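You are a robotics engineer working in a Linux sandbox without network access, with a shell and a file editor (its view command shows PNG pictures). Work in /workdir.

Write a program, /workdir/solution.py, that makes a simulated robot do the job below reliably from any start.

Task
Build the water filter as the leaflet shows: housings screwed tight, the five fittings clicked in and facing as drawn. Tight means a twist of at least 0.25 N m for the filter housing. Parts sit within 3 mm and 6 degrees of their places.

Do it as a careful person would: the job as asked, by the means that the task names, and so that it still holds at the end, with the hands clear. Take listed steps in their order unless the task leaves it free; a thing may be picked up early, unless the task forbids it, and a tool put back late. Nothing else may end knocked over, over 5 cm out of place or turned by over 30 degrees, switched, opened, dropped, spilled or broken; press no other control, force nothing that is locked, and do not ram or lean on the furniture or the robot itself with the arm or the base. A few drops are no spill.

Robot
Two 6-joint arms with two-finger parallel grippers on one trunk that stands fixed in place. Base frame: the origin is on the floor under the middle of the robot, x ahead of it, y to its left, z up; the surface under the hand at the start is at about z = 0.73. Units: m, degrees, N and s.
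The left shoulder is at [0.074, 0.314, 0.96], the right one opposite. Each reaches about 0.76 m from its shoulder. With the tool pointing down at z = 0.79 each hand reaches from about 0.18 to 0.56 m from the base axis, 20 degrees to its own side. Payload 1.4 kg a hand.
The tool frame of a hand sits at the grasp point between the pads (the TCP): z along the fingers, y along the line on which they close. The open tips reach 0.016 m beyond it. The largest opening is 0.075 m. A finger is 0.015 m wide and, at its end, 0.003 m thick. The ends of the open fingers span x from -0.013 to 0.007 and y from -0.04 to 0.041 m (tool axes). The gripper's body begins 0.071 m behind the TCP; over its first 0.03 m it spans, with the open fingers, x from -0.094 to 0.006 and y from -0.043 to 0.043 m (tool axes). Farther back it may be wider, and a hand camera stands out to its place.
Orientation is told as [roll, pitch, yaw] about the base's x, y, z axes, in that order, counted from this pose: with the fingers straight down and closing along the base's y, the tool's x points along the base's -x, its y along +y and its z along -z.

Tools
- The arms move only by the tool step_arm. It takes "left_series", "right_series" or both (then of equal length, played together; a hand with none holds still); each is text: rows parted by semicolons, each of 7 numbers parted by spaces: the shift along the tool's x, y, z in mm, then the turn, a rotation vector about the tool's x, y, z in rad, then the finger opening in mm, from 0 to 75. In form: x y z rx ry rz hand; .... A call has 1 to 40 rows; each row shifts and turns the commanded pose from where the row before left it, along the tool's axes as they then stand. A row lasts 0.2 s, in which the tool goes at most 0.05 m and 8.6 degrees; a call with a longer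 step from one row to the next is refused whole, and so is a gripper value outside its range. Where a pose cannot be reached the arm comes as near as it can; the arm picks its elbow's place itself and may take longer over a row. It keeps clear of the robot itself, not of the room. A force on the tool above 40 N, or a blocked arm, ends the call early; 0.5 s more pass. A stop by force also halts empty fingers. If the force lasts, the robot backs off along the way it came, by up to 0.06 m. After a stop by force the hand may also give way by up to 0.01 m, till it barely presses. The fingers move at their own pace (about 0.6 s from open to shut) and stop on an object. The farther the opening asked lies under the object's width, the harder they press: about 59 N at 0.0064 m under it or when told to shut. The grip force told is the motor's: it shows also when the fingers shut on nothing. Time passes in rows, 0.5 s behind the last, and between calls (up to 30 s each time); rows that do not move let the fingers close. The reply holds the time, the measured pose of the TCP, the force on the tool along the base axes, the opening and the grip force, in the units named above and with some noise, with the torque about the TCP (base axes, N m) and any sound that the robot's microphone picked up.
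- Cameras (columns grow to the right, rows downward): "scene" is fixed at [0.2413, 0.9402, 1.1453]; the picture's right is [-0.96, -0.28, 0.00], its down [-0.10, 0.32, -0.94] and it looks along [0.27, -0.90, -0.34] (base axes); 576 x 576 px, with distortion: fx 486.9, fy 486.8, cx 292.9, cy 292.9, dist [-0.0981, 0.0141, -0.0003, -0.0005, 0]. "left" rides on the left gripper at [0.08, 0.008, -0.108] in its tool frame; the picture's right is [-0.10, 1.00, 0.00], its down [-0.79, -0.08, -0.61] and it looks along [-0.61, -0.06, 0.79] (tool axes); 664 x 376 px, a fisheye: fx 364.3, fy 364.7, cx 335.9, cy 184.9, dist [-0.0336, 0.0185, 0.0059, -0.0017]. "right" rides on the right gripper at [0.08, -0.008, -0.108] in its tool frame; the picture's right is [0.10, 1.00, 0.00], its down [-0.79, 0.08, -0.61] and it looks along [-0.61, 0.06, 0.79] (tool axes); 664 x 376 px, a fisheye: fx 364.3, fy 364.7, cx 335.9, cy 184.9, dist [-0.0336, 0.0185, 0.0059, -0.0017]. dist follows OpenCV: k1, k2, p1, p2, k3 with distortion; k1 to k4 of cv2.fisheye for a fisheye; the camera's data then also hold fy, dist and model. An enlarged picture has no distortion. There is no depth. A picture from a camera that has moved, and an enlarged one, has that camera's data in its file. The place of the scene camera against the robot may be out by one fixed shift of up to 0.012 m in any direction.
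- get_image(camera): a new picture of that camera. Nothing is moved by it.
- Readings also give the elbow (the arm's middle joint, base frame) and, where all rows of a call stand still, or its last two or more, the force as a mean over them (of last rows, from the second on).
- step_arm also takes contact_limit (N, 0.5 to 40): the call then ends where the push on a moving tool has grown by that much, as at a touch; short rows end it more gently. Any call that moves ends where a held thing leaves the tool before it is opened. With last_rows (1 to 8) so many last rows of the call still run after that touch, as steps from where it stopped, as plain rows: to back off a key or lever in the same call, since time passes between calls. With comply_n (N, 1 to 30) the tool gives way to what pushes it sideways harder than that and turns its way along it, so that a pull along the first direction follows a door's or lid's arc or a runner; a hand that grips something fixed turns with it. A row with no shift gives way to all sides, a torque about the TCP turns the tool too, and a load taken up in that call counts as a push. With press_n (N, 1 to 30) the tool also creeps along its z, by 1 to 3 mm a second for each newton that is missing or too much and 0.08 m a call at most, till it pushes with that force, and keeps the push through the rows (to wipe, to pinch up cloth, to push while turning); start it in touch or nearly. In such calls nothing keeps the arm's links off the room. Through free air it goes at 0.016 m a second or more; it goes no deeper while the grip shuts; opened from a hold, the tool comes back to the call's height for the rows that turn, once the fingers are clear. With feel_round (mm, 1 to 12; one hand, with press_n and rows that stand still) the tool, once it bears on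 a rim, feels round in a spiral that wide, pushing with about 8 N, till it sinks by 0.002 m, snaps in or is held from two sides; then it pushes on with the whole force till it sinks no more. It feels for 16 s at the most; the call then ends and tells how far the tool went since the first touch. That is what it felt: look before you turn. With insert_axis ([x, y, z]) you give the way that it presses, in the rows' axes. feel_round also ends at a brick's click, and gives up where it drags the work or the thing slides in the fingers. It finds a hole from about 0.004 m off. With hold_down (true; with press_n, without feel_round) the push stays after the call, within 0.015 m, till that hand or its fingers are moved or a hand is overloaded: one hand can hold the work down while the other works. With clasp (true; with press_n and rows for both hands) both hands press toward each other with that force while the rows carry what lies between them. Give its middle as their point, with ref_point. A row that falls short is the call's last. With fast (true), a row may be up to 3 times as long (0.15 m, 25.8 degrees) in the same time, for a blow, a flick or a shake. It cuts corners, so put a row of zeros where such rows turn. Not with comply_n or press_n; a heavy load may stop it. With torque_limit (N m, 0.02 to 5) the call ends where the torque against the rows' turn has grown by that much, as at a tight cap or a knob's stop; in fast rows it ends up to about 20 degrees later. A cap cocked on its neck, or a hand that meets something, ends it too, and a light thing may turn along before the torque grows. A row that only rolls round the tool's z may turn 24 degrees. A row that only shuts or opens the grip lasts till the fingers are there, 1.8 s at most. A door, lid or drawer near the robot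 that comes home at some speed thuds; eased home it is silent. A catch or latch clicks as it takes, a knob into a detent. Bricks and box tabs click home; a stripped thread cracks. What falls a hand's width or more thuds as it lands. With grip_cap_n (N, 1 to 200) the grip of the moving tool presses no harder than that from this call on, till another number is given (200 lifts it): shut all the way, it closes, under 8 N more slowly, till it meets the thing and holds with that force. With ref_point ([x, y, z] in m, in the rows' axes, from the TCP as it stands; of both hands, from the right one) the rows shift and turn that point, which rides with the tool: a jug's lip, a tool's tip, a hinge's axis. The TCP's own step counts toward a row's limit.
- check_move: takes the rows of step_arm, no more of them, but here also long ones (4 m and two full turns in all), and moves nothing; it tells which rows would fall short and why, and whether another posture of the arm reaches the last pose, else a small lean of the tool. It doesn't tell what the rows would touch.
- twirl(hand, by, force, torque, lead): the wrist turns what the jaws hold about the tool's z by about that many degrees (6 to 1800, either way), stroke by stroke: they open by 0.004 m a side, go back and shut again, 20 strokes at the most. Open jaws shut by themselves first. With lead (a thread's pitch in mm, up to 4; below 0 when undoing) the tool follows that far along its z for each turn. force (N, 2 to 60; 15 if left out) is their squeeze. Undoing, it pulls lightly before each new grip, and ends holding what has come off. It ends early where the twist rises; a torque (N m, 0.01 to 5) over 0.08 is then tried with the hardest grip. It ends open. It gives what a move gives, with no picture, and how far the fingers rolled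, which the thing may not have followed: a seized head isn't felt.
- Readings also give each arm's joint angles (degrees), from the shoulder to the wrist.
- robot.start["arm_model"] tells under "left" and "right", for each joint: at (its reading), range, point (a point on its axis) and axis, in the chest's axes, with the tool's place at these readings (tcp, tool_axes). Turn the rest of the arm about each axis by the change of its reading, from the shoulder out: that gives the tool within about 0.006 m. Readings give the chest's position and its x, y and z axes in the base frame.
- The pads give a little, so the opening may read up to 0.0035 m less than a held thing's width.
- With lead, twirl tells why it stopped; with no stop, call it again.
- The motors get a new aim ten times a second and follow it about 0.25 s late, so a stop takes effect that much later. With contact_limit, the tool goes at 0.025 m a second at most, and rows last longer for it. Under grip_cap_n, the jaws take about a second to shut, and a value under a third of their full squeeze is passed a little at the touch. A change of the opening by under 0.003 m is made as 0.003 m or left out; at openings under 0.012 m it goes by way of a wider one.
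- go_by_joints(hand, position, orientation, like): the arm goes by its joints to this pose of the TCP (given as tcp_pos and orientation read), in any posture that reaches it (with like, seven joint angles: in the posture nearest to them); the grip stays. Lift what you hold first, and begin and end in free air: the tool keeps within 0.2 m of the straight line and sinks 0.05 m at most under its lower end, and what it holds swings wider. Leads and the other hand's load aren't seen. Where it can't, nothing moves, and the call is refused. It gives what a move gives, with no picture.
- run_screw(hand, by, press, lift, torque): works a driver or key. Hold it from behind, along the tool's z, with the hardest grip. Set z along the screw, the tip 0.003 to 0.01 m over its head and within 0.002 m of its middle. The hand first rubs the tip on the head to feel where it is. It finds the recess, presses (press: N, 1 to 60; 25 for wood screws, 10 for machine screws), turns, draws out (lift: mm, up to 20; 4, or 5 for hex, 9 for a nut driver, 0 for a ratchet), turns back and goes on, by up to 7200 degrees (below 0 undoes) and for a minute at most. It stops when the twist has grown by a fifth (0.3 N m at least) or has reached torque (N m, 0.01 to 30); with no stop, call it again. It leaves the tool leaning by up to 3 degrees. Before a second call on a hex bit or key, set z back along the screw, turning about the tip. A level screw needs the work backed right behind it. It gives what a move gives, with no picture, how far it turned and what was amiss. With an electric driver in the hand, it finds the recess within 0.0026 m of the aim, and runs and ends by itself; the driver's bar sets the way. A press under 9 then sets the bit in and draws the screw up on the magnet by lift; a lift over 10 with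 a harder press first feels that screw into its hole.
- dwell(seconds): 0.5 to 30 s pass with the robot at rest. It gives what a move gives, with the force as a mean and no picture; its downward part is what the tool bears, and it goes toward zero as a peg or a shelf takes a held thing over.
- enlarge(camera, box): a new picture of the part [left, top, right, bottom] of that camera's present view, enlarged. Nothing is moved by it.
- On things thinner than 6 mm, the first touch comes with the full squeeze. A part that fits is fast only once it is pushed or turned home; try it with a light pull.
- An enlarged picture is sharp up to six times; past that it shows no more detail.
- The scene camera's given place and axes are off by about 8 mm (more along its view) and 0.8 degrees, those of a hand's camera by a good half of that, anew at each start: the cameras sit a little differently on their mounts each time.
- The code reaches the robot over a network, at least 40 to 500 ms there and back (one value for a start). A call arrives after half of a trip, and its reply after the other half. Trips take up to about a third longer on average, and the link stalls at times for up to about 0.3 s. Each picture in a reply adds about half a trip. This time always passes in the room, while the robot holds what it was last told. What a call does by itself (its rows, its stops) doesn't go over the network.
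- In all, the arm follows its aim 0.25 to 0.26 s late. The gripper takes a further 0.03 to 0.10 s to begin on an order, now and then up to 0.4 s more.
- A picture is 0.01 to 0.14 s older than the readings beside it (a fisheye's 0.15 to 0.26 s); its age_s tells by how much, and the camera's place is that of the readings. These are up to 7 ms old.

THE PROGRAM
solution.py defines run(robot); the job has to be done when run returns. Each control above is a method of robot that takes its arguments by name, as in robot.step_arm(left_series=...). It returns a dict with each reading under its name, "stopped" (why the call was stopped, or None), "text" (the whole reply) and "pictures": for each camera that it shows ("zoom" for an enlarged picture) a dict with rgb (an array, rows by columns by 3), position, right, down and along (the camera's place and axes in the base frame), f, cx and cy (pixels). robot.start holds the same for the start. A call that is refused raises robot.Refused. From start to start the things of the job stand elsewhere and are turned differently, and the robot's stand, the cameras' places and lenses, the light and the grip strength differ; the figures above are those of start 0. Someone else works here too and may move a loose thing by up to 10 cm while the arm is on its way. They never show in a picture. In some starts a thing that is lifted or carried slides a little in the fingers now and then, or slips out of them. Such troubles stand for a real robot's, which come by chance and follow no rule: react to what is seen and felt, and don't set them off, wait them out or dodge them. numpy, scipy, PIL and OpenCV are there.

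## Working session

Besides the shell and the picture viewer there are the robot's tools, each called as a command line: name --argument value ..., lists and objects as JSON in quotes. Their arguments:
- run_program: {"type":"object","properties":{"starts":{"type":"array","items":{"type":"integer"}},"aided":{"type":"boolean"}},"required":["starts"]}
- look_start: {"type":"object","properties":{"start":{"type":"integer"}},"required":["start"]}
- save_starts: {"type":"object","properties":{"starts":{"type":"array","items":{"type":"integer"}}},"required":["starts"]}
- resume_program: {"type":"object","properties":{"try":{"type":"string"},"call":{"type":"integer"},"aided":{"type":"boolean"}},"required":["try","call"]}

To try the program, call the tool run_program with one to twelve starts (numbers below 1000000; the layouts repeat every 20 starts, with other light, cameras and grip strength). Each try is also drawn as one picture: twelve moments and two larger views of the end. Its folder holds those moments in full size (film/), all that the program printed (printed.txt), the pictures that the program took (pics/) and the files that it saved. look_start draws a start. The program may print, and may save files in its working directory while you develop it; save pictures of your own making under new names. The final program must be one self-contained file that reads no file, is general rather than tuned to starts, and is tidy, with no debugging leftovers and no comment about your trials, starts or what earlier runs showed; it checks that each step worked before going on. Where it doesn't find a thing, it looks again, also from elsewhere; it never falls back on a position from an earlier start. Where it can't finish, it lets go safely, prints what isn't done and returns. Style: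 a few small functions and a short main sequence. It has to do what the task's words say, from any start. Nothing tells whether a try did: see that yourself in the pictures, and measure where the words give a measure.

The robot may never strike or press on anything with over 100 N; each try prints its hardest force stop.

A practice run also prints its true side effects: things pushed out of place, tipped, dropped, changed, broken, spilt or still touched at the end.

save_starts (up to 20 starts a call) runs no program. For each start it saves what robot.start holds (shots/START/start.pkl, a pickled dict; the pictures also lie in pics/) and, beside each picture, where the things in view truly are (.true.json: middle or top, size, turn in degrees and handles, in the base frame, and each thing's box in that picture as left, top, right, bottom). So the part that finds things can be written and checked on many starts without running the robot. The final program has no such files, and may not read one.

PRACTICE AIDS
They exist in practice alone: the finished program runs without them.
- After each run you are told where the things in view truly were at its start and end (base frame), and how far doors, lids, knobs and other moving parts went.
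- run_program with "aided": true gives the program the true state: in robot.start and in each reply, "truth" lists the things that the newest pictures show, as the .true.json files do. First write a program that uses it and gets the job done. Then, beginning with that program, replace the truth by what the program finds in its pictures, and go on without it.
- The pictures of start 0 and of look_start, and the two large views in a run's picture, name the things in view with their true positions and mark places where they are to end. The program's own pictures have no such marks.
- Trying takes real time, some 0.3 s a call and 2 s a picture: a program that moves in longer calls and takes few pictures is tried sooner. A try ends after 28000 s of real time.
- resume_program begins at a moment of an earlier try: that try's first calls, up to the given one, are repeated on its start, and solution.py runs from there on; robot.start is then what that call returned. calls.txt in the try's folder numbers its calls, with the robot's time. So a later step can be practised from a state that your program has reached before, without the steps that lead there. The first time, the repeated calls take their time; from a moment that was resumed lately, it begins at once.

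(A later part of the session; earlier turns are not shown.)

```bash
cd /workdir && cat src/s3.py src/s4.py
```

```text
# ---------------------------------------------------------------- the parts

COLLARS = [frame((34.5, y, 0)) for y in (85, 0, -85)]
PORTS = [frame((-45.5, y, 0)) for y in (122, 60, 0, -60, -122)]
BOARD = -30
HEADINGS = range(-90, 91, 10)

# Colours: the logarithms of red and of blue over green, how far off they may be, and the range of brightness.
ANY, BLACK, GREY = (0, 0, 9, 0, 256), (0, -0.05, 0.3, 0, 90), (0, -0.03, 0.2, 100, 256)
BLUE, GREEN, RED = (-0.45, 0.42, 0.38, 0, 256), (-0.7, -0.45, 0.38, 0, 256), (0.9, -0.1, 0.48, 0, 256)
YELLOW, ORANGE, CREAM = (0.1, -0.9, 0.38, 0, 256), (0.48, -0.96, 0.4, 0, 256), (0.08, -0.25, 0.3, 100, 256)

# How far a part may lie from where it is thought to be: shifts and turns, in the hand's axes if it is held.
ROUGH = (5, 5, 0.5, 0.2, 0.2, 4)
STANDING = (1.2, 1.2, 0.5, 0.2, 0.2, 2)
HELD = (2, 0.7, 2, 1, 1.2, 1)
LOOSELY_HELD = (2, 0.7, 2, 3, 2, 3)
SEATED = (0.4, 0.4, 1.5, 0.8, 0.8, 5)
FIXED = (0.001,) * 6


def base_shape():
    shape = Shape().box((-77.5, -145, -26.5), (77.5, 145, 0), 5)
    for at in PORTS:
        shape.circle(6.2, 0, at)
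    for at in COLLARS:
        shape.turned([(22.85, 0), (22.85, 13.5)], 19.3, at).turned([(5.4, 0), (5.4, 22.5), (3.9, 24)], at=at)
        shape.loop(carry(at, [(-49.8, -27.2, 0), (-37.6, -27.2, 0), (-37.6, 27.2, 0), (-49.8, 27.2, 0)]))
    return shape


def brace_shape():
    shape = Shape().box((-14, -105, 0), (14, 105, 12))
    for y in (-85, 0, 85):
        shape.circle(6.8, 12, frame((0, y, 0)))
    return shape


def fitting(*profile):
    """A fitting's round body on its stem."""
    return Shape().turned([(5.6, -14), (5.6, 0)]).turned(profile)


def tap_shape():
    shape = fitting((9.5, 0), (9.5, 22))
    bend = [(0, 31 * (np.cos(angle) - 1), 106 + 30 * np.sin(angle)) for angle in np.linspace(0, np.pi, 9)]
    pipe = np.array([(0, 0, 22), *bend, (0, -62, 94.5)])
    for start, way in zip(pipe, np.diff(pipe, axis=0)):
        at = frame(start, (np.degrees(np.arctan2(-way[1], way[2])), 0, 0))
        shape.turned([(5.95, 0), (5.95, np.linalg.norm(way))], at=at, rims=False)
    return shape.circle(5.95, 0, frame(pipe[-1]))


def elbow_shape():
    nozzle = [(7.2, 10), (7.2, 24.1), (7.8, 24.1), (7.8, 28.9)]
    return fitting((9.8, 0), (9.8, 30)).turned(nozzle, at=frame((0, 0, 21.6), (-90, 0, 0)))


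@dataclass(eq=False)
class Kind:
    """Heights are those of a part's own origin, counted from the base's top."""
    shape: Shape
    paint: tuple = ANY  # its colour
    spot: tuple = (0, 0, 15)  # a point that shows this colour
    turns: tuple = (0,)  # the ways it may face
    stands: float = -14  # where it waits
    mouth: float = 14  # where it meets its socket
    seat: float = 0  # where it ends
    depth: float = 4  # how far it has to sink from the mouth to be surely in
    grips: tuple = ()  # where the TCP may go, seen along the hand's heading
    leans: tuple = ()
    headings: range = HEADINGS
    width: float = 0  # between the pads
    gape: float = 20  # how much wider the fingers come
    squeeze: float = 40
    held: tuple = HELD
    push: float = 0  # how hard its stem may have to be pushed into its port
    in_port: "Kind" = None  # how it is gripped once it stands in its port, if not in the same way


BASE = Kind(base_shape(), turns=range(-30, 31, 5), stands=0)
RING = Kind(Shape().turned([(28.9, 0.7), (28.9, 4.6)], 23.4), stands=-22, mouth=13.5, grips=[(-5, 26, 18.2)],
            leans=(28, 32, 36), headings=range(-10, 11, 10), width=5, gape=13, squeeze=20, held=LOOSELY_HELD)
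CARTRIDGE = Kind(Shape().turned([(17.1, 0), (17.1, 6.3), (17.1, 84.7), (17.1, 91.2), (5.2, 91.2), (5.2, 101)]),
                 spot=(0, 0, 50), stands=BOARD, mouth=24, depth=3,
                 grips=[(-4, 0, 64)], leans=(28, 34, 40), width=34, squeeze=25)
CAP = Kind(Shape().turned([(20, 0), (20, 10.7), (17, 15.2)]), GREEN, (0, 0, 10), stands=BOARD, mouth=102, seat=91.5,
           depth=3, grips=[(-6, 0, 17.5)], leans=(28, 34, 40), width=40, squeeze=20)
HOUSING = Kind(Shape().turned([(27.35, 0), (27.35, 114), (20, 118.4), (5.7, 118.4), (5.7, 132)]), BLUE, (0, 0, 70),
               stands=BOARD, mouth=14.5, seat=5, depth=1.3,
               grips=[(-3, 0, z) for z in (60, 78, 94)], leans=(47, 55, 62, 69), width=54.5)
BRACE = Kind(brace_shape(), GREY, (0, 42, 12), range(-90, 90, 10), stands=BOARD, mouth=137, seat=123.4, depth=3,
             grips=[(-42, 0, 17)], leans=(35, 40, 45), headings=range(-90, 91, 180), width=28, squeeze=60)
GAUGE = Kind(fitting((18.5, 9.1), (18.5, 24.7)).circle(16.9, 24.7), GREY, (6, 6, 25),
             grips=[(-4, 0, 24)], leans=(35, 40, 45, 50), width=37, push=30)
DRAIN = Kind(fitting((10.92, 0.6), (10.92, 17.3), (9.6, 18.3)), RED,
             grips=[(-8, 0, 19)], leans=(30, 35, 40, 45), width=21.6, push=34)
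VALVE = Kind(fitting((10.5, 0), (10.5, 8.5)).box((-5.1, -18.5, 9.2), (5.1, 18.5, 23.8), 2.5), YELLOW, (0, 0, 20),
             range(-90, 90, 30), grips=[(-5, 0, 24)], leans=(30, 35, 40, 45), headings=range(1), width=37, push=34)
ELBOW = Kind(elbow_shape(), GREY, (0, 0, 24), range(-180, 180, 30),
             grips=[(-9, 0, 22)], leans=(42, 45, 48), headings=range(77, 78), width=19.6, push=4)
ELBOW.in_port = replace(ELBOW, grips=[(-4, 9.5, 24)], leans=(30, 35, 40, 45), headings=range(1), width=38.7, push=34)
TAP = Kind(tap_shape(), turns=range(-180, 180, 15), grips=[(-5, 0, 42)], leans=(55, 58), headings=range(-30, 1, 10),
           width=11.5, squeeze=50, held=LOOSELY_HELD, push=38)
SPOUT = replace(TAP, grips=[(-54, 0, 124)], leans=(26, 30), headings=range(90, 91), gape=45, squeeze=200, push=0,
                in_port=TAP)


class Part:
    """A thing of the job. Its place is told against the base, or against the hand that holds it."""

    def __init__(self, name, kind, socket=None, place=None):
        self.name, self.kind, self.shape, self.socket = name, kind, kind.shape, socket
        self.hand, self.place, self.spread, self.share, self.home = None, place, STANDING, 0, None

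    @property
    def goal(self):
        return raised(self.socket, self.kind.seat)

    @property
    def pose(self):
        return self.hand.pose @ self.place if self.hand else self.place

    def pass_to(self, hand, spread):
        pose = self.pose
        self.hand, self.place, self.spread = hand, inverse(hand.pose) @ pose if hand else pose, spread

    def edges_in(self, picture, blockers, pose=None):
        """The edges that it shows; a stem is hidden unless it is held."""
        edges = picture.visible(self.shape, self.pose if pose is None else pose, blockers)
        return edges if self.hand or self.kind is BASE else edges[edges[:, 2] > -0.1]

    def moved(self, step):
        """Its place after a small step. A held part turns about the pads; a round one shows no turn of its own."""
        place = frame(step[:3], step[3:]) @ self.place if self.hand else nudged(self.place, step)
        return place if len(self.kind.turns) > 1 else turned_by(place, -yaw_of(inverse(self.place) @ place))


# ---------------------------------------------------------------- the bench


NARROW, WIDE = (10, 8, 6, 4, 3, 2), (24, 20, 16, 12, 9, 6, 4, 3, 2)
# What may be wrong when the models do not fit a picture, and by how much each has to mend the fit to be believed.
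SUSPECTS = {"nothing": 0, "depth": 0.03, "place": 0.2, "arms": 0.1}


class Bench:
    """What is known of the base, the parts and the two hands."""

    def __init__(self, robot):
        self.sounds = []
        self.left, self.right = self.arms = Arm(robot, "left", self.sounds), Arm(robot, "right", self.sounds)
        self.base, self.parts = Part("base", BASE, place=np.eye(4)), []
        self.base.spread = FIXED
        self.berth = 215  # how far apart the hands' middles are kept

    def blockers(self, but, viewer):
        """All that may hide a part from an arm's camera."""
        things = [(part.shape, part.pose, 1) for part in [self.base, *self.parts] if part is not but]
        things += [(gripper(round(arm.width)), arm.pose, 2) for arm in self.arms]
        return things + [(CAMERA_BODY, self.other(viewer).pose, 2)]

    def snapshot(self):
        return [(thing, vars(thing).copy()) for thing in (*self.arms, self.base, *self.parts)]

    @staticmethod
    def restore(snapshot):
        for thing, values in snapshot:
            vars(thing).update(values)

    def observe(self, arms, parts=()):
        """Take a picture with each arm, and fit the arms' errors and the parts' places to them all at once.
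        Each part, the base too, is left with the share of its edges that were met."""
        pictures, parts = [arm.picture() for arm in arms], [self.base, *parts]
        before, tries, expected, misfits = self.snapshot(), [], 20, []
        for suspect, handicap in SUSPECTS.items():
            self.restore(before)
            trials = [(part, self.shifts(part, suspect, len(arms))) for part in parts if part.hand or part in misfits]
            moved = [self.find_shift(arms, pictures, part, shifts) for part, shifts in trials if len(shifts)]
            if suspect in ("depth", "place") and not any(moved):
                continue
            for arm in arms * (suspect == "arms"):
                arm.doubt = arm.doubt + np.diag(np.r_[4, 4, 0, 0, 0, 1, np.zeros(12), np.full(6, 0.3)] ** 2)
            start = np.zeros(24 * len(arms) + 6 * len(parts))
            if suspect == "arms":
                start[:24 * len(arms)] = np.ravel([self.best_guess(*view) for view in zip(arms, pictures)])
            met = self.match(arms, pictures, parts, NARROW, start)
            hits, count = met[min(1, len(parts) - 1)::len(parts)].sum(0)
            expected, misfits = max(expected, count), [part for part in parts if part.share < 0.45]
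            tries.append((share_of(met) + (1.5 * hits - 0.5 * count) / expected - handicap, self.snapshot()))
            if all(hit > (0.65 if len(parts) > 1 else 0.85) * count for hit, count in met if count > 15):
                break
        self.restore(max(tries, key=lambda entry: entry[0])[1])
        shares = [part.share for part in parts]
        if max(shares) < 0.45:
            self.restore(before)
        for part, share in zip(parts, shares):
            part.share = share
        for arm, picture in zip(arms, pictures):
            picture.pose, picture.blockers = arm.pose @ arm.mount, [(gripper(round(arm.width)), arm.pose, 2)]
        return pictures

    def shifts(self, part, suspect, views):
        """Where to look for a part that does not fit. If it stands, it may be a little aside. If it is held,
        it may have slid down, and its own hand's camera is a poor judge of how far away it is."""
        if suspect == "place" and part.hand:
            return np.outer(range(0, 46, 3), (0, 0, -1))
        if suspect == "place" and part.spread == STANDING:
            return grid((8, 2), (8, 2), (0, 1))
        if suspect == "depth" and part.hand and views > 1:
            sight = part.pose[:3, 3] - (part.hand.pose @ part.hand.mount)[:3, 3]
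            return np.outer(range(-18, 19, 2), sight / np.linalg.norm(sight))
        return []

    def find_shift(self, arms, pictures, part, shifts):
        """Move a part by that one of the shifts which suits the pictures best, and tell whether it has moved."""
        poses, scores = [frame(shift) @ part.pose for shift in shifts], np.zeros(len(shifts))
        for arm, picture in zip(arms, pictures):
            picture.pose, blockers = arm.pose @ arm.mount, self.blockers(part, arm)
            sets = [part.edges_in(picture, blockers, pose) for pose in poses]
            sets = sets if shifts[:, :2].any() else [edges[np.abs(edges[:, 5]) < 0.5] for edges in sets]
            scores += np.array([edge_scores(picture, edges, (inverse(picture.pose) @ pose)[None], 3)[0]
                                * min(len(edges), 30) ** 0.5 if len(edges) else 0 for edges, pose in zip(sets, poses)])
        best = scores.argmax()
        part.place = inverse(part.hand.pose) @ poses[best] if part.hand else poses[best]
        return shifts[best].any()

    def best_guess(self, arm, picture):
        """Of many likely changes to an arm's errors, the one with which the base suits its picture best."""
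        steps = np.random.default_rng(0).multivariate_normal(np.zeros(24), arm.doubt, 600) * np.c_[0:1:600j] ** 0.2
        picture.pose = arm.pose @ arm.mount
        edges = self.base.edges_in(picture, self.blockers(self.base, arm))
        seen = inverse([arm.pose_with(arm.errors + step) @ arm.mount for step in steps])
        return steps[edge_scores(picture, edges[::1 + len(edges) // 200], seen, 3).argmax() if len(edges) > 20 else 0]

    def match(self, arms, pictures, parts, reaches, start=None):
        errors, places = [arm.errors for arm in arms], [part.place for part in parts]
        cuts = np.cumsum([24] * len(arms) + [6] * len(parts))
        doubt = block_diag(*[arm.doubt for arm in arms], *[np.diag(part.spread) ** 2 for part in parts])

        def apply(x):
            steps = np.split(x, cuts)
            for arm, error, step in zip(arms, errors, steps):
                arm.errors = error + step
            for part, place, step in zip(parts, places, steps[len(arms):]):
                part.place = place
                part.place = part.moved(step)
            for arm, picture in zip(arms, pictures):
                picture.pose = arm.pose @ arm.mount
            poses = [part.pose for part in parts]
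            return [inverse(picture.pose) @ pose for picture in pictures for pose in poses]
        x = np.zeros(len(doubt)) if start is None else start
        for stage in (reaches, (3, 2, 2)):
            apply(x)
            sights = [(picture, part.edges_in(picture, self.blockers(part, arm)))
                      for arm, picture in zip(arms, pictures) for part in parts]
            x, rest, met = fit(sights, apply, doubt, x, stage)
        apply(x)
        for arm, cut in zip(arms, cuts):
            arm.doubt = rest[cut - 24:cut, cut - 24:cut]
        for k, part in enumerate(parts):
            part.share = share_of(met[k::len(parts)])
        return met

    def clicked(self):
        """Whether the fitting that is being put in has been heard to click, and not to pop out since."""
        return self.sounds[-1:] == ["snap"]

    def other(self, arm):
        return self.right if arm is self.left else self.left

    def load(self, arm):
        return [part for part in self.parts if part.hand is arm]

    def beneath(self, part):
        """The other parts that have been put on this part's socket."""
        return [other for other in self.parts
                if other is not part and np.linalg.norm(other.pose[:2, 3] - part.socket[:2, 3]) < 10]

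    def cloud(self, but=(), hands=()):
        """Points on all that is in the way, with hands at these poses."""
        points = [carry(part.pose, part.shape.skin) for part in [self.base, *self.parts] if part not in but]
        return np.vstack(points + [carry(pose, HAND_SKIN) for pose in hands])

    def surroundings(self, but, places):
        """The cloud for working at these places, without what the part there stands on."""
        cloud = self.cloud(but)
        for place in places:
            offset = cloud - place[:3, 3]
            cloud = cloud[(offset[:, 2] > 1) | (np.linalg.norm(offset, axis=1) > 60)]
        return cloud

    def room(self, pose, cloud, width, load=()):
        """How near a hand at this pose, and the parts it holds, come to the points of the cloud or the board."""
        points = carry(inverse(pose), cloud)
        points = points[np.all(np.abs(points - (0, 0, -60)) < (140, 140, 180), axis=1)]
        solids = [(gripper(round(width)), np.eye(4)), (CAMERA_BODY, np.eye(4))]
        solids += [(part.shape, part.place) for part in load]
        gaps = [shape.distances(carry(inverse(at), points)).min(initial=99) for shape, at in solids]
        lows = [carry(pose, CAMERA_CORNERS)] + [carry(pose @ part.place, part.shape.edges[:, :3]) for part in load]
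        return min(*gaps, np.vstack(lows)[:, 2].min() - BOARD)

    def comfort(self, arm, poses, cloud, width, push=0):
        """A mark for working at these poses: up to 0 where the joints and the hand have room to spare."""
        joints = [arm.joints_for(pose) for pose in poses]
        spare = min(map(leeway, joints))
        if spare < 2:
            return -np.inf
        room = min(self.room(pose, cloud, width) for pose in poses)
        twist = max(abs(angles[4] - 90) + abs(angles[5]) for angles in joints)
        strain = push * np.abs(levers(joints[0], arm.side) / STIFFNESS).max()
        faults = (40 - spare) / 8, (16 - room) / 3, twist / 50, abs(joints[0][0]) / 25, (strain - 22) / 2
        return -sum(max(0, fault) ** 2 for fault in faults)

    def travel(self, arm, goal):
        """Take the hand to a pose over and round whatever is in the way."""
        if arm.adrift:
            arm.reset_aim()
        start, load, width = arm.pose, self.load(arm), max(arm.width, arm.opening)
        cloud = self.cloud(load, [self.other(arm).pose])
        least = min(20, *(self.room(pose, cloud, width, load) - 2 for pose in (start, goal)))
        spare = min(4, *(leeway(arm.joints_for(pose)) - 1 for pose in (start, goal)))
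        low = min(start[2, 3], goal[2, 3])
        for rise, back in sorted(itertools.product(range(0, 241, 20), range(0, 201, 40)), key=sum):
            ends = [frame((-back, 0, max(0, low + rise - pose[2, 3]))) @ pose for pose in (start, goal)]
            route = [start, *ends, goal]
            if all(leeway(joints) > max(0, spare) for joints in arm.path(route, 40)) and all(
                    self.room(pose, cloud, width, load) > least for pose in along(route, 12)):
                return arm.move(*route[1:])
        raise Trouble(f"no free way for the {arm.name} hand")

    def watch(self, part, pose, hands):
        """Take the free hand to where its camera has a good second view of a part that the other hand brings to
        a pose, clear of all the poses that this hand is to take, of which the first is the one to be watched."""
        arm, target = self.other(part.hand), carry(pose, (0, 0, 10))
        cloud, picture, views = self.cloud([], hands), Picture(arm.lens, None), []
        first = target - carry(hands[0] @ part.hand.mount, (0, 0, 0))
        things = [(thing.shape, thing.pose, 1) for thing in self.parts if not thing.hand]
        things += [(gripper(round(part.hand.width)), hands[0], 2), (CAMERA_BODY, hands[0], 2)]
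        for lean, heading, distance in itertools.product((0, 20, 40), range(-100, 101, 10), range(210, 411, 50)):
            view = hand_pose((0, 0, 0), lean, heading)
            view = frame(target - carry(view @ arm.mount, (0, 0, distance))) @ view
            apart = min(np.linalg.norm(carry(view, HAND_MIDDLE) - carry(hand, HAND_MIDDLE)) for hand in hands)
            if leeway(arm.joints_for(view)) > 15 and apart > self.berth and self.room(view, cloud, OPEN) > 32:
                picture.pose, blockers = view @ arm.mount, things + [(gripper(OPEN), view, 2)]
                seen = len(picture.visible(part.shape, pose, blockers))
                base = len(picture.visible(BASE.shape, self.base.pose, blockers + [(part.shape, pose, 1)]))
                across = np.linalg.norm(np.cross(first, picture.pose[:3, 2]))
                views.append((seen * base ** 0.5 * across ** 2 / distance, view))
        if not views:
            return []
        arm.opening = OPEN
        try:
            self.travel(arm, max(views, key=lambda entry: entry[0])[1])
        except Stopped:
            self.berth += 25
            self.park(arm)
            return self.watch(part, pose, hands)
        return [arm]

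    def park(self, arm):
        rest = arm.own(hand_pose((300, 440 * arm.side, 980), 10, 10 * arm.side))
        if np.linalg.norm(between(rest, arm.pose)[:3]) > 50:
            self.travel(arm, rest)
```

```bash
cd /workdir && cat src/s5.py src/s6.py
```

```text
# ---------------------------------------------------------------- finding things

# Where a hand looks from: ahead of the robot, out to its own side of the base, height, lean and heading.
VIEWS = [(370, 70, 950, 7, -15), (330, 200, 950, 15, -35), (350, 290, 950, 0, -20), (410, 330, 950, 0, 0),
         (330, 360, 950, -8, 5)]
MORE_VIEWS = [(420, 150, 960, 10, 10), (300, 260, 950, -10, -10), (320, 420, 950, 10, -30), (320, 100, 950, 0, 0)]
TILE = grid((35, 5), (35, 5), (0, 1))


def painted(picture, points, paint, slack):
    colours, shown = picture.colours(points)
    red, green, blue = np.log(colours + 8).T
    tinted = np.hypot(red - green - paint[0], blue - green - paint[1]) < paint[2] * slack
    return shown & tinted & (paint[3] / slack <= colours.max(1)) & (colours.max(1) < paint[4] * slack)


def likely_places(pictures, kind, extent, others=(), slack=1, blur=2):
    """Upright poses within this extent of the base, the one that suits the pictures' colours and edges best first."""
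    found = []
    for middle in grid(*[(size, 75) for size in extent], (0, 1)) + (-30, 0, kind.stands):
        places = middle + TILE
        for other in others:
            places = places[other.shape.distances(carry(inverse(other.pose), places + (0, 0, 5))) > 6]
        near = [picture for picture in pictures if np.linalg.norm(picture.pose[:2, 3] - middle[:2]) < 420]
        for turn in kind.turns if len(places) else ():
            centre = frame(middle, (0, 0, turn))
            poses, scores = np.tile(centre, (len(places), 1, 1)), np.zeros(len(places))
            poses[:, :3, 3] = places
            for picture in near:
                right = painted(picture, places + centre[:3, :3] @ kind.spot, kind.paint, slack)
                edges = picture.visible(kind.shape, centre) if right.any() else np.zeros((0, 6))
                edges = edges if kind is BASE else edges[edges[:, 2] > -0.1]
                if len(edges) > 12:
                    seen = inverse(picture.pose) @ poses[right]
                    scores[right] += edge_scores(picture, edges[::1 + len(edges) // 70], seen, blur)
            found.append((scores.max(), poses[scores.argmax()]))
    return [pose for score, pose in sorted(found, key=lambda entry: -entry[0]) if score > 0]


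def find_base(bench, arm):
    """Look for the base with an arm whose errors are not known yet."""
    picture, before, tries = arm.picture(), bench.snapshot(), [(0.68, bench.snapshot())]
    for pose in likely_places([picture], BASE, (80, 230), blur=4)[:4]:
        bench.restore(before)
        arm.errors, arm.placed = np.r_[between(CHEST, inverse(pose) @ arm.own(CHEST)), arm.errors[6:]], True
        for reaches in (WIDE, NARROW):
            arm.doubt = np.diag(ERROR_SPREAD ** 2)
            bench.match([arm], [picture], [bench.base], reaches)
        tries.append((bench.base.share, bench.snapshot()))
    bench.restore(max(tries, key=lambda entry: entry[0])[1])


def look_round(bench, views):
    """Pictures of the board from both hands, each with its true pose."""
    pictures = []
    for arm in bench.arms:
        bench.park(bench.other(arm))
        for ahead, out, height, lean, heading in views:
            beside = inverse(bench.left.own(np.eye(4)))[1, 3] + out * arm.side
            with suppress(Trouble):
                bench.travel(arm, arm.own(hand_pose((ahead, beside, height), lean, heading * arm.side)))
            if not arm.placed and arm.find_mount() > 0.6:
                find_base(bench, arm)
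            if arm.placed:
                pictures += bench.observe([arm])
    return pictures


def measure(bench, part, pose, pictures):
    """Fit a standing part to earlier pictures, from this pose on.
    Returns the share of its edges that were met, how much evidence that is, and the pose found."""
    things = [(thing.shape, thing.pose, 1) for thing in (bench.base, *bench.parts)]
    part.place, part.spread = pose, STANDING
    for reaches in ((7, 5, 4), (3, 2, 2)):
        sights = [(picture, part.edges_in(picture, things + picture.blockers)) for picture in pictures]
        step, _, met = fit(sights, lambda x: [inverse(picture.pose) @ part.moved(x) for picture in pictures],
                           np.diag(ROUGH) ** 2, reaches=reaches)
        part.place = part.moved(step)
    return share_of(met), met.sum(0) @ (1, -0.4), part.place


def locate(bench, part, pictures, slack, least):
    """Add a part to the bench if the pictures show one of its kind that is not known yet."""
    last, tries = part.place, []
    guesses = likely_places(pictures, part.kind, (150, 450), [bench.base, *bench.parts], slack)[:24]
    for pose in guesses if last is None else [upright(last), *guesses]:
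        tries.append(measure(bench, part, pose, pictures))
        if len(tries) > 5 and max(share for share, _, _ in tries) > 0.7:
            break
    best = max(tries, key=lambda entry: entry[0], default=(0, 0, last))
    if best[0] > least - 0.1:
        facings = [measure(bench, part, frame(best[2][:3, 3], (0, 0, turn)), pictures) for turn in part.kind.turns]
        best = max(best, *facings, key=lambda entry: entry[1])
    part.share, part.place = best[0], best[2] if best[0] > least else last
    if part.share > least:
        bench.parts.append(part)


def search(bench, *wanted):
    """Find the base and these parts. For any that are missed, allow for glare and look again from elsewhere."""
    pictures = []
    for views, least in ((VIEWS, 0.62), (MORE_VIEWS, 0.48)):
        pictures += look_round(bench, views)
        bench.parts = [part for part in bench.parts if part not in wanted]
        for slack, part in itertools.product((1, 1.6, 2.5), wanted):
            if part not in bench.parts:
                locate(bench, part, pictures, slack, least)
        wanted = [part for part in wanted if part not in bench.parts]
        missing = ["base"] * (not all(arm.placed for arm in bench.arms)) + [part.name for part in wanted]
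        if not missing:
            return
    raise Trouble("not found: " + ", ".join(missing))


# ---------------------------------------------------------------- taking and leaving


class Missing(Trouble):
    """A part is not where it was thought to be."""


def backed(pose, distance=45):
    """The hand's pose a little above this one and drawn back along the fingers."""
    return raised(pose, 10) @ frame((0, 0, -distance))


def carried_to(part, pose):
    """The hand's pose that brings the part it holds to this pose."""
    return pose @ inverse(part.place)


def height_over(part, pose):
    return part.pose[2, 3] - pose[2, 3]


@dataclass
class Hold:
    """A way to take a part, and how far round from its socket's axes the part is then set down."""
    arm: Arm
    grasp: np.ndarray
    spin: float
    mark: float


def choose_hold(bench, part, goal, rise, spin_cost=0, roll=0):
    """The most comfortable way to take a part and to bring it down onto the goal from a height."""
    kind, start, holds = part.kind, upright(part.pose), []
    cloud, width = bench.surroundings([part, *bench.beneath(part)], [start, goal]), min(OPEN, kind.width + 16)
    for arm, grip, lean in itertools.product(bench.arms, kind.grips, kind.leans):
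        def grasp(heading, roll=0):
            return frame(turn=(0, 0, heading)) @ frame(turn=(roll, 0, 0)) @ hand_pose(grip, lean)

        def marks(headings, poses_for, push=0):
            return {heading: bench.comfort(arm, poses_for(heading), cloud, width, push) for heading in headings}
        takes = marks(kind.headings, lambda heading: [start @ grasp(heading), backed(start @ grasp(heading))])
        if max(takes.values()) > -np.inf:
            sets = marks(HEADINGS if spin_cost < np.inf else kind.headings, lambda heading: [
                raised(goal, share * rise) @ grasp(heading, share * roll) for share in (0, 0.5, 1)], kind.push)
            for first, last in itertools.product(takes, sets):
                mark = takes[first] + sets[last] - (spin_cost if last != first else 0)
                holds.append(Hold(arm, grasp(first), last - first, mark))
    if all(hold.mark == -np.inf for hold in holds):
        raise Trouble(f"the {part.name} is out of reach")
    return max(holds, key=lambda hold: hold.mark)


def grips(arm, kind):
    return abs(arm.width - kind.width) < 2.5 + 0.08 * kind.width


def check_grip(part):
    """Make sure that the fingers are still shut on the part."""
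    if not grips(part.hand, part.kind):
        part.pass_to(None, STANDING)
        raise Missing(f"the {part.name} is not in the fingers")


def seize(bench, part, hold):
    """Shut the hand on a part."""
    arm, kind = hold.arm, part.kind
    bench.park(bench.other(arm))
    arm.opening = min(OPEN, kind.width + kind.gape)
    bench.travel(arm, backed(upright(part.pose) @ hold.grasp))
    bench.observe([arm], [part])
    if part.share < 0.4:
        raise Missing(f"the {part.name} is not where it was")
    arm.settle(upright(part.pose) @ hold.grasp, (2, 2, 1 if kind is RING else 2), 10)
    arm.grip(0, kind.squeeze)
    arm.drive([], 3)
    part.pass_to(arm, kind.held)
    if kind is not RING:
        part.place[1, 3] = inverse(hold.grasp)[1, 3]
    part.home = upright(part.pose)
    check_grip(part)


def take(bench, part, hold):
    """Lift a part, and measure how it lies in the fingers."""
    seize(bench, part, hold)
    arm, gripped = hold.arm, part.place
    arm.move(raised(arm.pose, 20), pace=4)
    arm.move(raised(arm.pose, 20), pace=8)
    check_grip(part)
    bench.observe([arm], [part])
    if height_over(part, part.home) < 15:
        raise Trouble(f"the {part.name} does not come up")
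    if np.linalg.norm(between(gripped, part.place)[:3]) > 10:
        raise Trouble(f"the {part.name} has slid in the fingers")


def leave(bench, part, pose, spread=SEATED):
    """Let go of a part that rests at about this pose, draw the hand back and look at it."""
    arm = part.hand
    arm.ease()
    part.hand, part.place, part.spread = None, pose, spread
    arm.grip(min(OPEN, part.kind.width + 14))
    arm.move(raised(arm.pose, 10), backed(arm.pose), pace=8)
    bench.observe([arm], [part])


def zigzag(arm, start, reach):
    """Points that sweep a patch from side to side. They work toward the shoulder: the other way, the wrist digs in."""
    count = np.arange(12 * reach + 7)
    points = np.c_[start - count / 6, reach * np.sin(np.pi * count / 3 + 0.5), 0 * count]
    return carry(frame(turn=(0, 0, -arm.side * arm.joints[0])), points)


def land(part, mouth, reach, firmly):
    """Set a held part on its socket's rim and return the points to sweep. Set down firmly, it lands a little beyond
    its aim; left to sink from just above, it skids toward the shoulder."""
    arm, offsets = part.hand, zigzag(part.hand, reach - 1.2 * firmly, reach)
    if firmly:
        arm.lower(frame(offsets[0]) @ carried_to(part, raised(mouth, -1)), 10)
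    else:
        arm.settle(frame(offsets[0]) @ carried_to(part, raised(mouth, 2.5)), (1.3, 1.3, 2), 8)
    return offsets


def enter(bench, part, mouth, arms, marks=()):
    """Bring a held part down into its socket, which it meets at the pose mouth, by sliding it about on the rim.
    A stem catches in its hole rather than drops, so it is tried with a light push every so often."""
    arm = part.hand
    for attempt, reach in enumerate((1.5, 2.5, 2.5, 2.5, 1.5, 3.5, 2.5, 3.5, 3.5, 5)):
        arm.lower(carried_to(part, raised(mouth, 8)), 10)
        check_grip(part)
        bench.observe(arms, [part, *marks])
        offsets = land(part, mouth, reach, firmly=attempt % 2 == 0)
        for first in range(0, len(offsets) - 1, 12):
            arm.rub(carried_to(part, raised(mouth, -1.5)), mouth[:3, 3], offsets[first:first + 13], 2.5)
            if part.kind.push:
                arm.push(raised(arm.pose, -5), mouth[:3, 3], 4)
            if height_over(part, mouth) < -part.kind.depth:
                return arm.ease()
        arm.ease()
        arm.move(raised(arm.pose, 10), pace=4)
    raise Trouble(f"the {part.name} does not go in")


def bring(bench, part, goal, marks=(), watched=True, over=22):
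    """Carry a held part to a height over the mouth of its socket and start it into it."""
    arm, mouth = part.hand, raised(goal, part.kind.mouth - part.kind.seat)
    hands = [carried_to(part, raised(mouth, z)) for z in (8, over / 2, over)] + [carried_to(part, goal)]
    bench.travel(arm, carried_to(part, raised(mouth, over)))
    arms = [arm] + (bench.watch(part, raised(mouth, 8), hands + [backed(hands[-1])]) if watched else [])
    check_grip(part)
    bench.observe(arms, [part, *marks])
    if over > 40:
        arm.settle(carried_to(part, raised(mouth, over - 20)), (1.5, 1.5, 3), 16)
        arm.move(carried_to(part, raised(mouth, 26)), pace=5)
        bench.observe(arms, [part, *marks])
    enter(bench, part, mouth, arms, marks)


def sink(part, goal):
    """Let a part down in its socket as far as it goes."""
    arm = part.hand
    arm.move(carried_to(part, raised(goal, -3)), pace=3, free=False)
    for force in (4, 8):
        if height_over(part, goal) > 2.5:
            check_grip(part)
            arm.push(carried_to(part, goal), goal[:3, 3], force)


def check_seated(part):
    if part.share < 0.45 or abs(height_over(part, part.goal)) > 2.5:
        raise Trouble(f"the {part.name} is not seated")


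def put_back(bench, part):
    """Stand a held part where it was taken from."""
    arm = part.hand
    check_grip(part)
    arm.ease()
    if np.linalg.norm(between(part.home, part.pose)[:3]) > 15:
        arm.move(raised(arm.pose, 20), pace=5)
        bench.travel(arm, carried_to(part, raised(part.home, 25)))
        bench.observe([arm], [part])
        if part.kind.push:
            enter(bench, part, raised(part.home, part.kind.mouth), [arm])
        else:
            arm.settle(carried_to(part, raised(part.home, 4)), (1.3, 1.3, 2), 20)
    sink(part, part.home)
    leave(bench, part, part.home, STANDING)
```

```bash
cd /workdir && cat src/s7.py
```

```text
# ---------------------------------------------------------------- the steps of the leaflet


def hook_ring(bench, part, collar, side=1):
    """The ring is barely wider than its collar: hook its free side over the rim, pull it tight and let it fall.
    The collar's pose is turned to the hand's heading; side tells whether the ring's left or right wall is held."""
    arm, turn = part.hand, yaw_of(inverse(part.place))

    def hooked(pull, height, tilt):
        ring = collar @ frame((0, side * (pull - 22.85), RING.mouth + height), (side * tilt, 0, 0))
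        return carried_to(part, turned_by(ring @ frame((0, side * 23.7, 0)), -turn))
    bench.travel(arm, hooked(-7, 18, 20))
    for _ in range(6):
        check_grip(part)
        bench.observe([arm], [part])
        arm.settle(hooked(-7, -6, 20), (1, 2.5, 1.5), 22)
        arm.move(hooked(9, -6, 20), pace=3, free=False)
        fingertip = carry(inverse(part.place), FINGERTIP)[2]
        arm.move(hooked(9, -5.5 - fingertip, 7.5), pace=3, free=False)
        bench.observe([arm], [part])
        aside, ahead = (inverse(collar) @ part.pose)[:2, 3]
        if abs(aside) < 1.8 and 0.2 < side * ahead < 4:
            return leave(bench, part, part.goal, FIXED)
        arm.move(hooked(-3, 8, 12), hooked(-7, 18, 20), pace=6)
    raise Trouble(f"the {part.name} does not go over its collar")


def darkness(picture, pose, radius):
    """How much of a circle round a collar is dark, as far as the picture shows it."""
    def brightness(points):
        colours, shown = picture.colours(points)
        return colours[shown & ~BASE.shape.hides(points, picture.pose[:3, 3], 1)].max(1)
    circle = brightness(carry(pose, Shape().circle(radius, 2).edges[:, :3]))
    beside = brightness(Shape().circle(37, 2, frame((*pose[:2, 3], 0))).edges[:, :3])
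    return np.mean(circle < 0.35 * np.median(beside)) if min(len(circle), len(beside)) > 12 else 0


def press_ring(bench, arm, collar, force):
    """A falling ring may wedge at a slant: press it down with the fingers astride the collar, and look at it."""
    arm.opening, astride = 50.5, collar @ hand_pose((0, 0, 0), 36) @ frame(-FINGERTIP)
    bench.park(bench.other(arm))
    bench.travel(arm, raised(astride, 36))
    arm.settle(raised(astride, 22), (2.5, 1.2, 3), 14)
    arm.rub(astride, collar[:3, 3], np.outer((22, 19, 16, 13, 10, 8, 6, 5), (0, 0, 1)), force)
    arm.ease()
    arm.move(raised(astride, 22), backed(raised(astride, 12)), pace=6)
    return bench.observe([arm])[0]


def rehook_ring(bench, part, arm, collar, picture):
    """Take a ring by the side that hangs on the rim, and hook it on anew."""
    def hanging(way):
        side, turn = way
        return darkness(picture, turned_by(collar, turn) @ frame((0, -side, 8.5), (18 * side, 0, 0)), 26)

    def grasp(side, turn):
        return turned_by(collar, turn) @ hand_pose((-5, 24.5 * side, 34), 30)
    ways = itertools.product((1, -1), range(-30, 31, 15))
    side, turn = max((way for way in ways if leeway(arm.joints_for(grasp(*way))) > 8), key=hanging, default=(1, 0))
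    arm.opening = 17
    arm.settle(grasp(side, turn), (2, 1.5, 1), 20)
    arm.grip(0, RING.squeeze)
    place = inverse(arm.pose) @ turned_by(collar, turn) @ frame((0, -1.5 * side, 12.5), (9 * side, 0, 0))
    with suppress(Stopped):  # the ring may stay behind
        arm.move(raised(arm.pose, 20), pace=4)
    if grips(arm, RING):
        part.hand, part.place, part.spread = arm, place, RING.held
        hook_ring(bench, part, collar, side)


def fit_ring(bench, part):
    """Lay a ring round its collar, and make sure that it lies on the base all round."""
    hold = choose_hold(bench, part, raised(part.goal, RING.mouth), 25, roll=20)
    collar = turned_by(part.socket, yaw_of(hold.grasp) + hold.spin)
    if part.spread != FIXED:
        take(bench, part, hold)
        hook_ring(bench, part, collar)
    for turn, force in ((0, 2), (0, 6), (20, 7), (-20, 7), (0, 8), (20, 8), (-20, 8)):
        picture = press_ring(bench, hold.arm, turned_by(collar, turn), force)
        if darkness(picture, part.goal, 27.8) > 0.96:
            return
        if force > 2 and not turn:
            rehook_ring(bench, part, hold.arm, collar, picture)
    raise Trouble(f"the {part.name} is not seated")


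def fit_on_peg(bench, part):
    """Stand a cartridge on its spigot, or a cap on its cartridge."""
    marks, goal = [other for other in bench.beneath(part) if other.kind is not RING], part.goal
    for cartridge in marks:
        goal = frame((*carry(cartridge.pose, (0, 0, 100))[:2], part.kind.seat))
    hold = choose_hold(bench, part, goal, 40)
    take(bench, part, hold)
    goal = turned_by(goal, hold.spin)
    bring(bench, part, goal, marks, watched=False)
    sink(part, goal)
    leave(bench, part, goal)
    check_seated(part)


def landmarks(bench, part):
    """The cartridges and housings on the other collars: they stay in view where the base is hidden."""
    tallest = {}
    for other in sorted(bench.parts, key=lambda other: other.shape.skin[:, 2].max()):
        if other is not part and other.spread == SEATED and other.kind.stands == BOARD:
            tallest[round(other.pose[1, 3] / 85)] = other
    return [other for other in tallest.values() if other not in bench.beneath(part) or part.kind is BRACE]


def fit_housing(bench, part):
    """Lower a housing over its cartridge onto the start of its thread."""
    hold = choose_hold(bench, part, raised(part.goal, 5), 120)
    take(bench, part, hold)
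    goal = turned_by(part.goal, hold.spin)
    bring(bench, part, goal, landmarks(bench, part), over=116)
    hold.arm.push(carried_to(part, raised(goal, 6)), goal[:3, 3], 5)
    leave(bench, part, raised(goal, 7))
    if part.share < 0.45 or height_over(part, goal) > 9:
        raise Trouble(f"the {part.name} is not on its thread")


def choose_stroke(bench, part):
    """The arm, the lean and the headings with which a housing can be turned farthest in one stroke."""
    cloud, strokes = bench.cloud([part, *bench.beneath(part)]), []
    for arm, lean in itertools.product(bench.arms, (46, 52, 58)):
        def free(heading):
            pose = screwing_pose(part, lean, heading)
            return leeway(arm.joints_for(pose)) > 17 and bench.room(pose, cloud, 68) > 9
        runs = [list(run) for fits, run in itertools.groupby(range(90, -91, -5), free) if fits]
        strokes += [(arm, lean, run) for run in runs]
    if not strokes:
        raise Trouble(f"the {part.name} is out of reach")
    arm, lean, run = max(strokes, key=lambda stroke: len(stroke[2]))
    return arm, lean, run[max(0, len(run) - 21) // 2:][:21]


def screwing_pose(part, lean, heading):
    return turned_by(part.socket, heading) @ hand_pose((-3, 0, 111), lean)


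def tighten(bench, part):
    """Screw a housing down, stroke by stroke, till the twist has risen by well over 0.25 N m.
    The squeeze is kept so low that the pads slip before the thread comes to harm."""
    arm, lean, headings = choose_stroke(bench, part)
    first, last, heading = headings[0], headings[-1], headings[len(headings) // 2]

    def swing(start, end, down=0):
        steps = np.linspace(start, end, 2 + int(abs(end - start) / 8))[1:]
        arm.move(*[raised(screwing_pose(part, lean, step), -down) for step in steps], pace=45, free=not down)
        return arm.reply[f"{arm.name}_moment"][2]
    bench.park(bench.other(arm))
    arm.opening = 68
    bench.travel(arm, backed(screwing_pose(part, lean, heading)))
    bench.observe([arm], [part, *landmarks(bench, part)])
    arm.move(screwing_pose(part, lean, heading), pace=8)
    idle, turned, twist, squeeze = [], 0, 0, 21
    while twist < 0.4 and turned < 1700 and squeeze < 50:
        swing(heading, first)
        arm.grip(0, squeeze)
        heading, slips = first, 0
        while heading > last and twist < 0.4 and slips < 6:
            step = min(heading - last, 3 if twist > 0.13 else 20 if turned > 800 else 100)
            reading = swing(heading, heading - step, down=2)
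            twist = reading - np.median(idle) if idle else 0
            if twist < 0.13:
                idle.append(reading)
            else:
                slips += 1
            heading, turned = heading - step, turned + step
        squeeze += 7 * (slips == 6)
        arm.ease()
        arm.grip(66)
    arm.move(backed(arm.pose), pace=8)
    part.place = part.goal
    bench.observe([arm], [part, *landmarks(bench, part)])
    if twist < 0.4:
        raise Trouble(f"the {part.name} does not get tight")
    check_seated(part)


def fit_brace(bench, part):
    """The pegs are at the edge of the arms' reach, so the brace goes on tipped a little toward the robot."""
    goal = part.goal @ frame(turn=(0, -9, 0))
    part.place = turned_by(part.place, 180 * round(-yaw_of(part.place) / 180))
    hold = choose_hold(bench, part, goal, 30, spin_cost=np.inf)
    take(bench, part, hold)
    bring(bench, part, goal, landmarks(bench, part), over=18)
    sink(part, raised(part.goal @ frame(turn=(0, -5, 0)), 2))
    leave(bench, part, part.goal)
    check_seated(part)


def start_fitting(bench, part):
    """Stand a fitting in its port. It stays in the hand unless it had to be brought turned aside."""
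    hold = choose_hold(bench, part, part.goal, 35, spin_cost=15)
    take(bench, part, hold)
    bench.sounds.clear()
    goal = turned_by(part.goal, hold.spin)
    bring(bench, part, goal)
    part.home = raised(goal, 2.5)
    hold.arm.push(carried_to(part, part.home), goal[:3, 3], 4)
    if hold.spin:
        leave(bench, part, part.home)


def hold_in_port(bench, part, kind=None):
    """Take hold of a fitting that stands in its port."""
    part.kind = kind or part.kind.in_port or part.kind
    seize(bench, part, choose_hold(bench, part, raised(part.goal, height_over(part, part.goal)), 0, spin_cost=np.inf))


def turn_square(bench, part):
    """Turn a held fitting in its port to face as drawn.
    If it has clicked in, its catch has to let go first: it is twisted the way that the wrist has more room for."""
    arm, goal = part.hand, raised(part.goal, height_over(part, part.goal))

    def twisted(angle, start=yaw_of(part.pose)):
        return carried_to(part, turned_by(goal, start + angle))
    way = max((1, -1), key=lambda way: leeway(arm.joints_for(twisted(24 * way))))
    for angle in range(8, 25, 2):
        if bench.clicked():
            arm.move(twisted(way * angle), pace=12, free=False)
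    arm.move(carried_to(part, goal), pace=12, free=False)
    part.home = part.pose


def click_in(bench, part):
    """Push a fitting harder and harder till it is heard to click."""
    for force in (10, 24, 28, 32, 36, 38, 38):
        if bench.clicked():
            break
        if not part.hand:
            hold_in_port(bench, part)
            turn_square(bench, part)
        check_grip(part)
        if part.kind is TAP:  # its round column may twist between the pads
            bench.observe(bench.arms, [part])
        part.hand.push(carried_to(part, raised(part.goal, 2)), part.goal[:3, 3], force)
        if part.hand.adrift:
            leave(bench, part, raised(part.goal, 2))
    if part.hand:
        leave(bench, part, part.goal)
    if not bench.clicked():
        raise Trouble(f"the {part.name} does not click in")


def feel_facing(bench, part):
    """Chrome mirrors false edges, so the tap's facing is felt, with its spout between the pads."""
    hold_in_port(bench, part, SPOUT)
    part.hand.ease()
    x, y, _ = carry(inverse(part.goal), part.hand.pose[:3, 3])
    part.place = inverse(part.hand.pose) @ turned_by(part.goal, np.degrees(np.arctan2(x, -y)))


def fit_fitting(bench, part):
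    """Click a fitting in and make sure that it faces as drawn; else turn it and click it in anew."""
    for _ in range(3):
        click_in(bench, part)
        if part.name == "tap":
            feel_facing(bench, part)
        elif part.share > 0.45 and abs(yaw_of(part.pose)) > 4:
            hold_in_port(bench, part)
        square = not part.hand or abs(yaw_of(part.pose)) < 4.3
        if not square:
            turn_square(bench, part)
        if part.hand:
            leave(bench, part, part.goal)
        if square and bench.clicked():
            return
    raise Trouble(f"the {part.name} does not face as drawn")


# ---------------------------------------------------------------- the job


def clear_hands(bench):
    """Put down what is held, open the fingers and take both hands away."""
    for arm in bench.arms:
        for part in bench.load(arm):
            with suppress(Trouble):
                put_back(bench, part)
            part.pass_to(None, STANDING)
        with suppress(Trouble):
            arm.ease()
            arm.grip(min(OPEN, arm.width + 14))
            arm.move(raised(arm.pose, 20), pace=5)
    for arm in bench.arms * 2:
        with suppress(Trouble):
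            bench.park(arm)


def do(bench, step, *parts):
    """Do a step, with up to three fresh beginnings."""
    for left in (3, 2, 1, 0):
        try:
            return step(bench, *parts)
        except Trouble as trouble:
            if not left:
                raise
            print(f"Trying again: {trouble}.")
            clear_hands(bench)
            if isinstance(trouble, Missing):
                search(bench, *parts)


def parts_of_the_kit():
    """All parts by name, those that are easiest to find first."""
    parts = [Part(f"{name} {k + 1}", kind) for name, kind in (("housing", HOUSING), ("cap", CAP)) for k in range(3)]
    parts += [Part(f"{name} cartridge", replace(CARTRIDGE, paint=paint), COLLARS[k])
              for name, paint, k in (("resin", ORANGE, 2), ("carbon", BLACK, 1), ("sediment", CREAM, 0))]
    parts += [Part(f"ring {k + 1}", RING) for k in range(3)] + [Part("brace", BRACE, COLLARS[1])]
    parts += [Part(name, kind, PORTS[k]) for name, kind, k in
              (("drain", DRAIN, 2), ("valve", VALVE, 3), ("gauge", GAUGE, 1), ("tap", TAP, 4), ("elbow", ELBOW, 0))]
    return {part.name: part for part in parts}


def share_out(parts):
    """Give each of the parts that are alike a collar."""
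    for kind in (RING, CAP):
        alike = sorted((part for part in parts if part.kind is kind), key=lambda part: part.pose[1, 3])
        for part, collar in zip(alike, COLLARS):
            part.socket = collar
    outer, middle, inner = sorted((part for part in parts if part.kind is HOUSING), key=lambda part: part.pose[1, 3])
    outer.socket, inner.socket, middle.socket = COLLARS


def steps_of_the_leaflet(parts):
    """Screwing may shift the base, so the parts that still wait then are measured against it anew."""
    def in_turn(word):
        return sorted((part for part in parts.values() if word in part.name), key=lambda part: -part.socket[1, 3])
    fittings = [parts[name] for name in ("drain", "valve", "gauge", "elbow", "tap")]
    steps = [(fit_ring, part) for part in in_turn("ring")]
    steps += [(fit_on_peg, part) for part in in_turn("cartridge") + in_turn("cap")]
    steps += [(step, part) for part in in_turn("housing") for step in (fit_housing, tighten)]
    steps += [(search, *(part for part in parts.values() if part.kind is BRACE or part in fittings))]
    steps += [(fit_brace, parts["brace"])]
    return steps + [(step, part) for part in fittings for step in (start_fitting, fit_fitting)]


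def run(robot):
    bench, parts = Bench(robot), parts_of_the_kit()
    steps = [(search, *parts.values())]
    try:
        do(bench, *steps[0])
        share_out(parts.values())
        steps = steps_of_the_leaflet(parts)
        while steps:
            do(bench, *steps[0])
            steps.pop(0)
        print("The filter is built.")
    except (Trouble, robot.Refused) as trouble:
        undone = dict.fromkeys(part.name for _, *involved in steps for part in involved)
        print(f"Given up: {trouble}. Not fitted: {', '.join(undone)}.")
    with suppress(Trouble, robot.Refused):
        clear_hands(bench)
```

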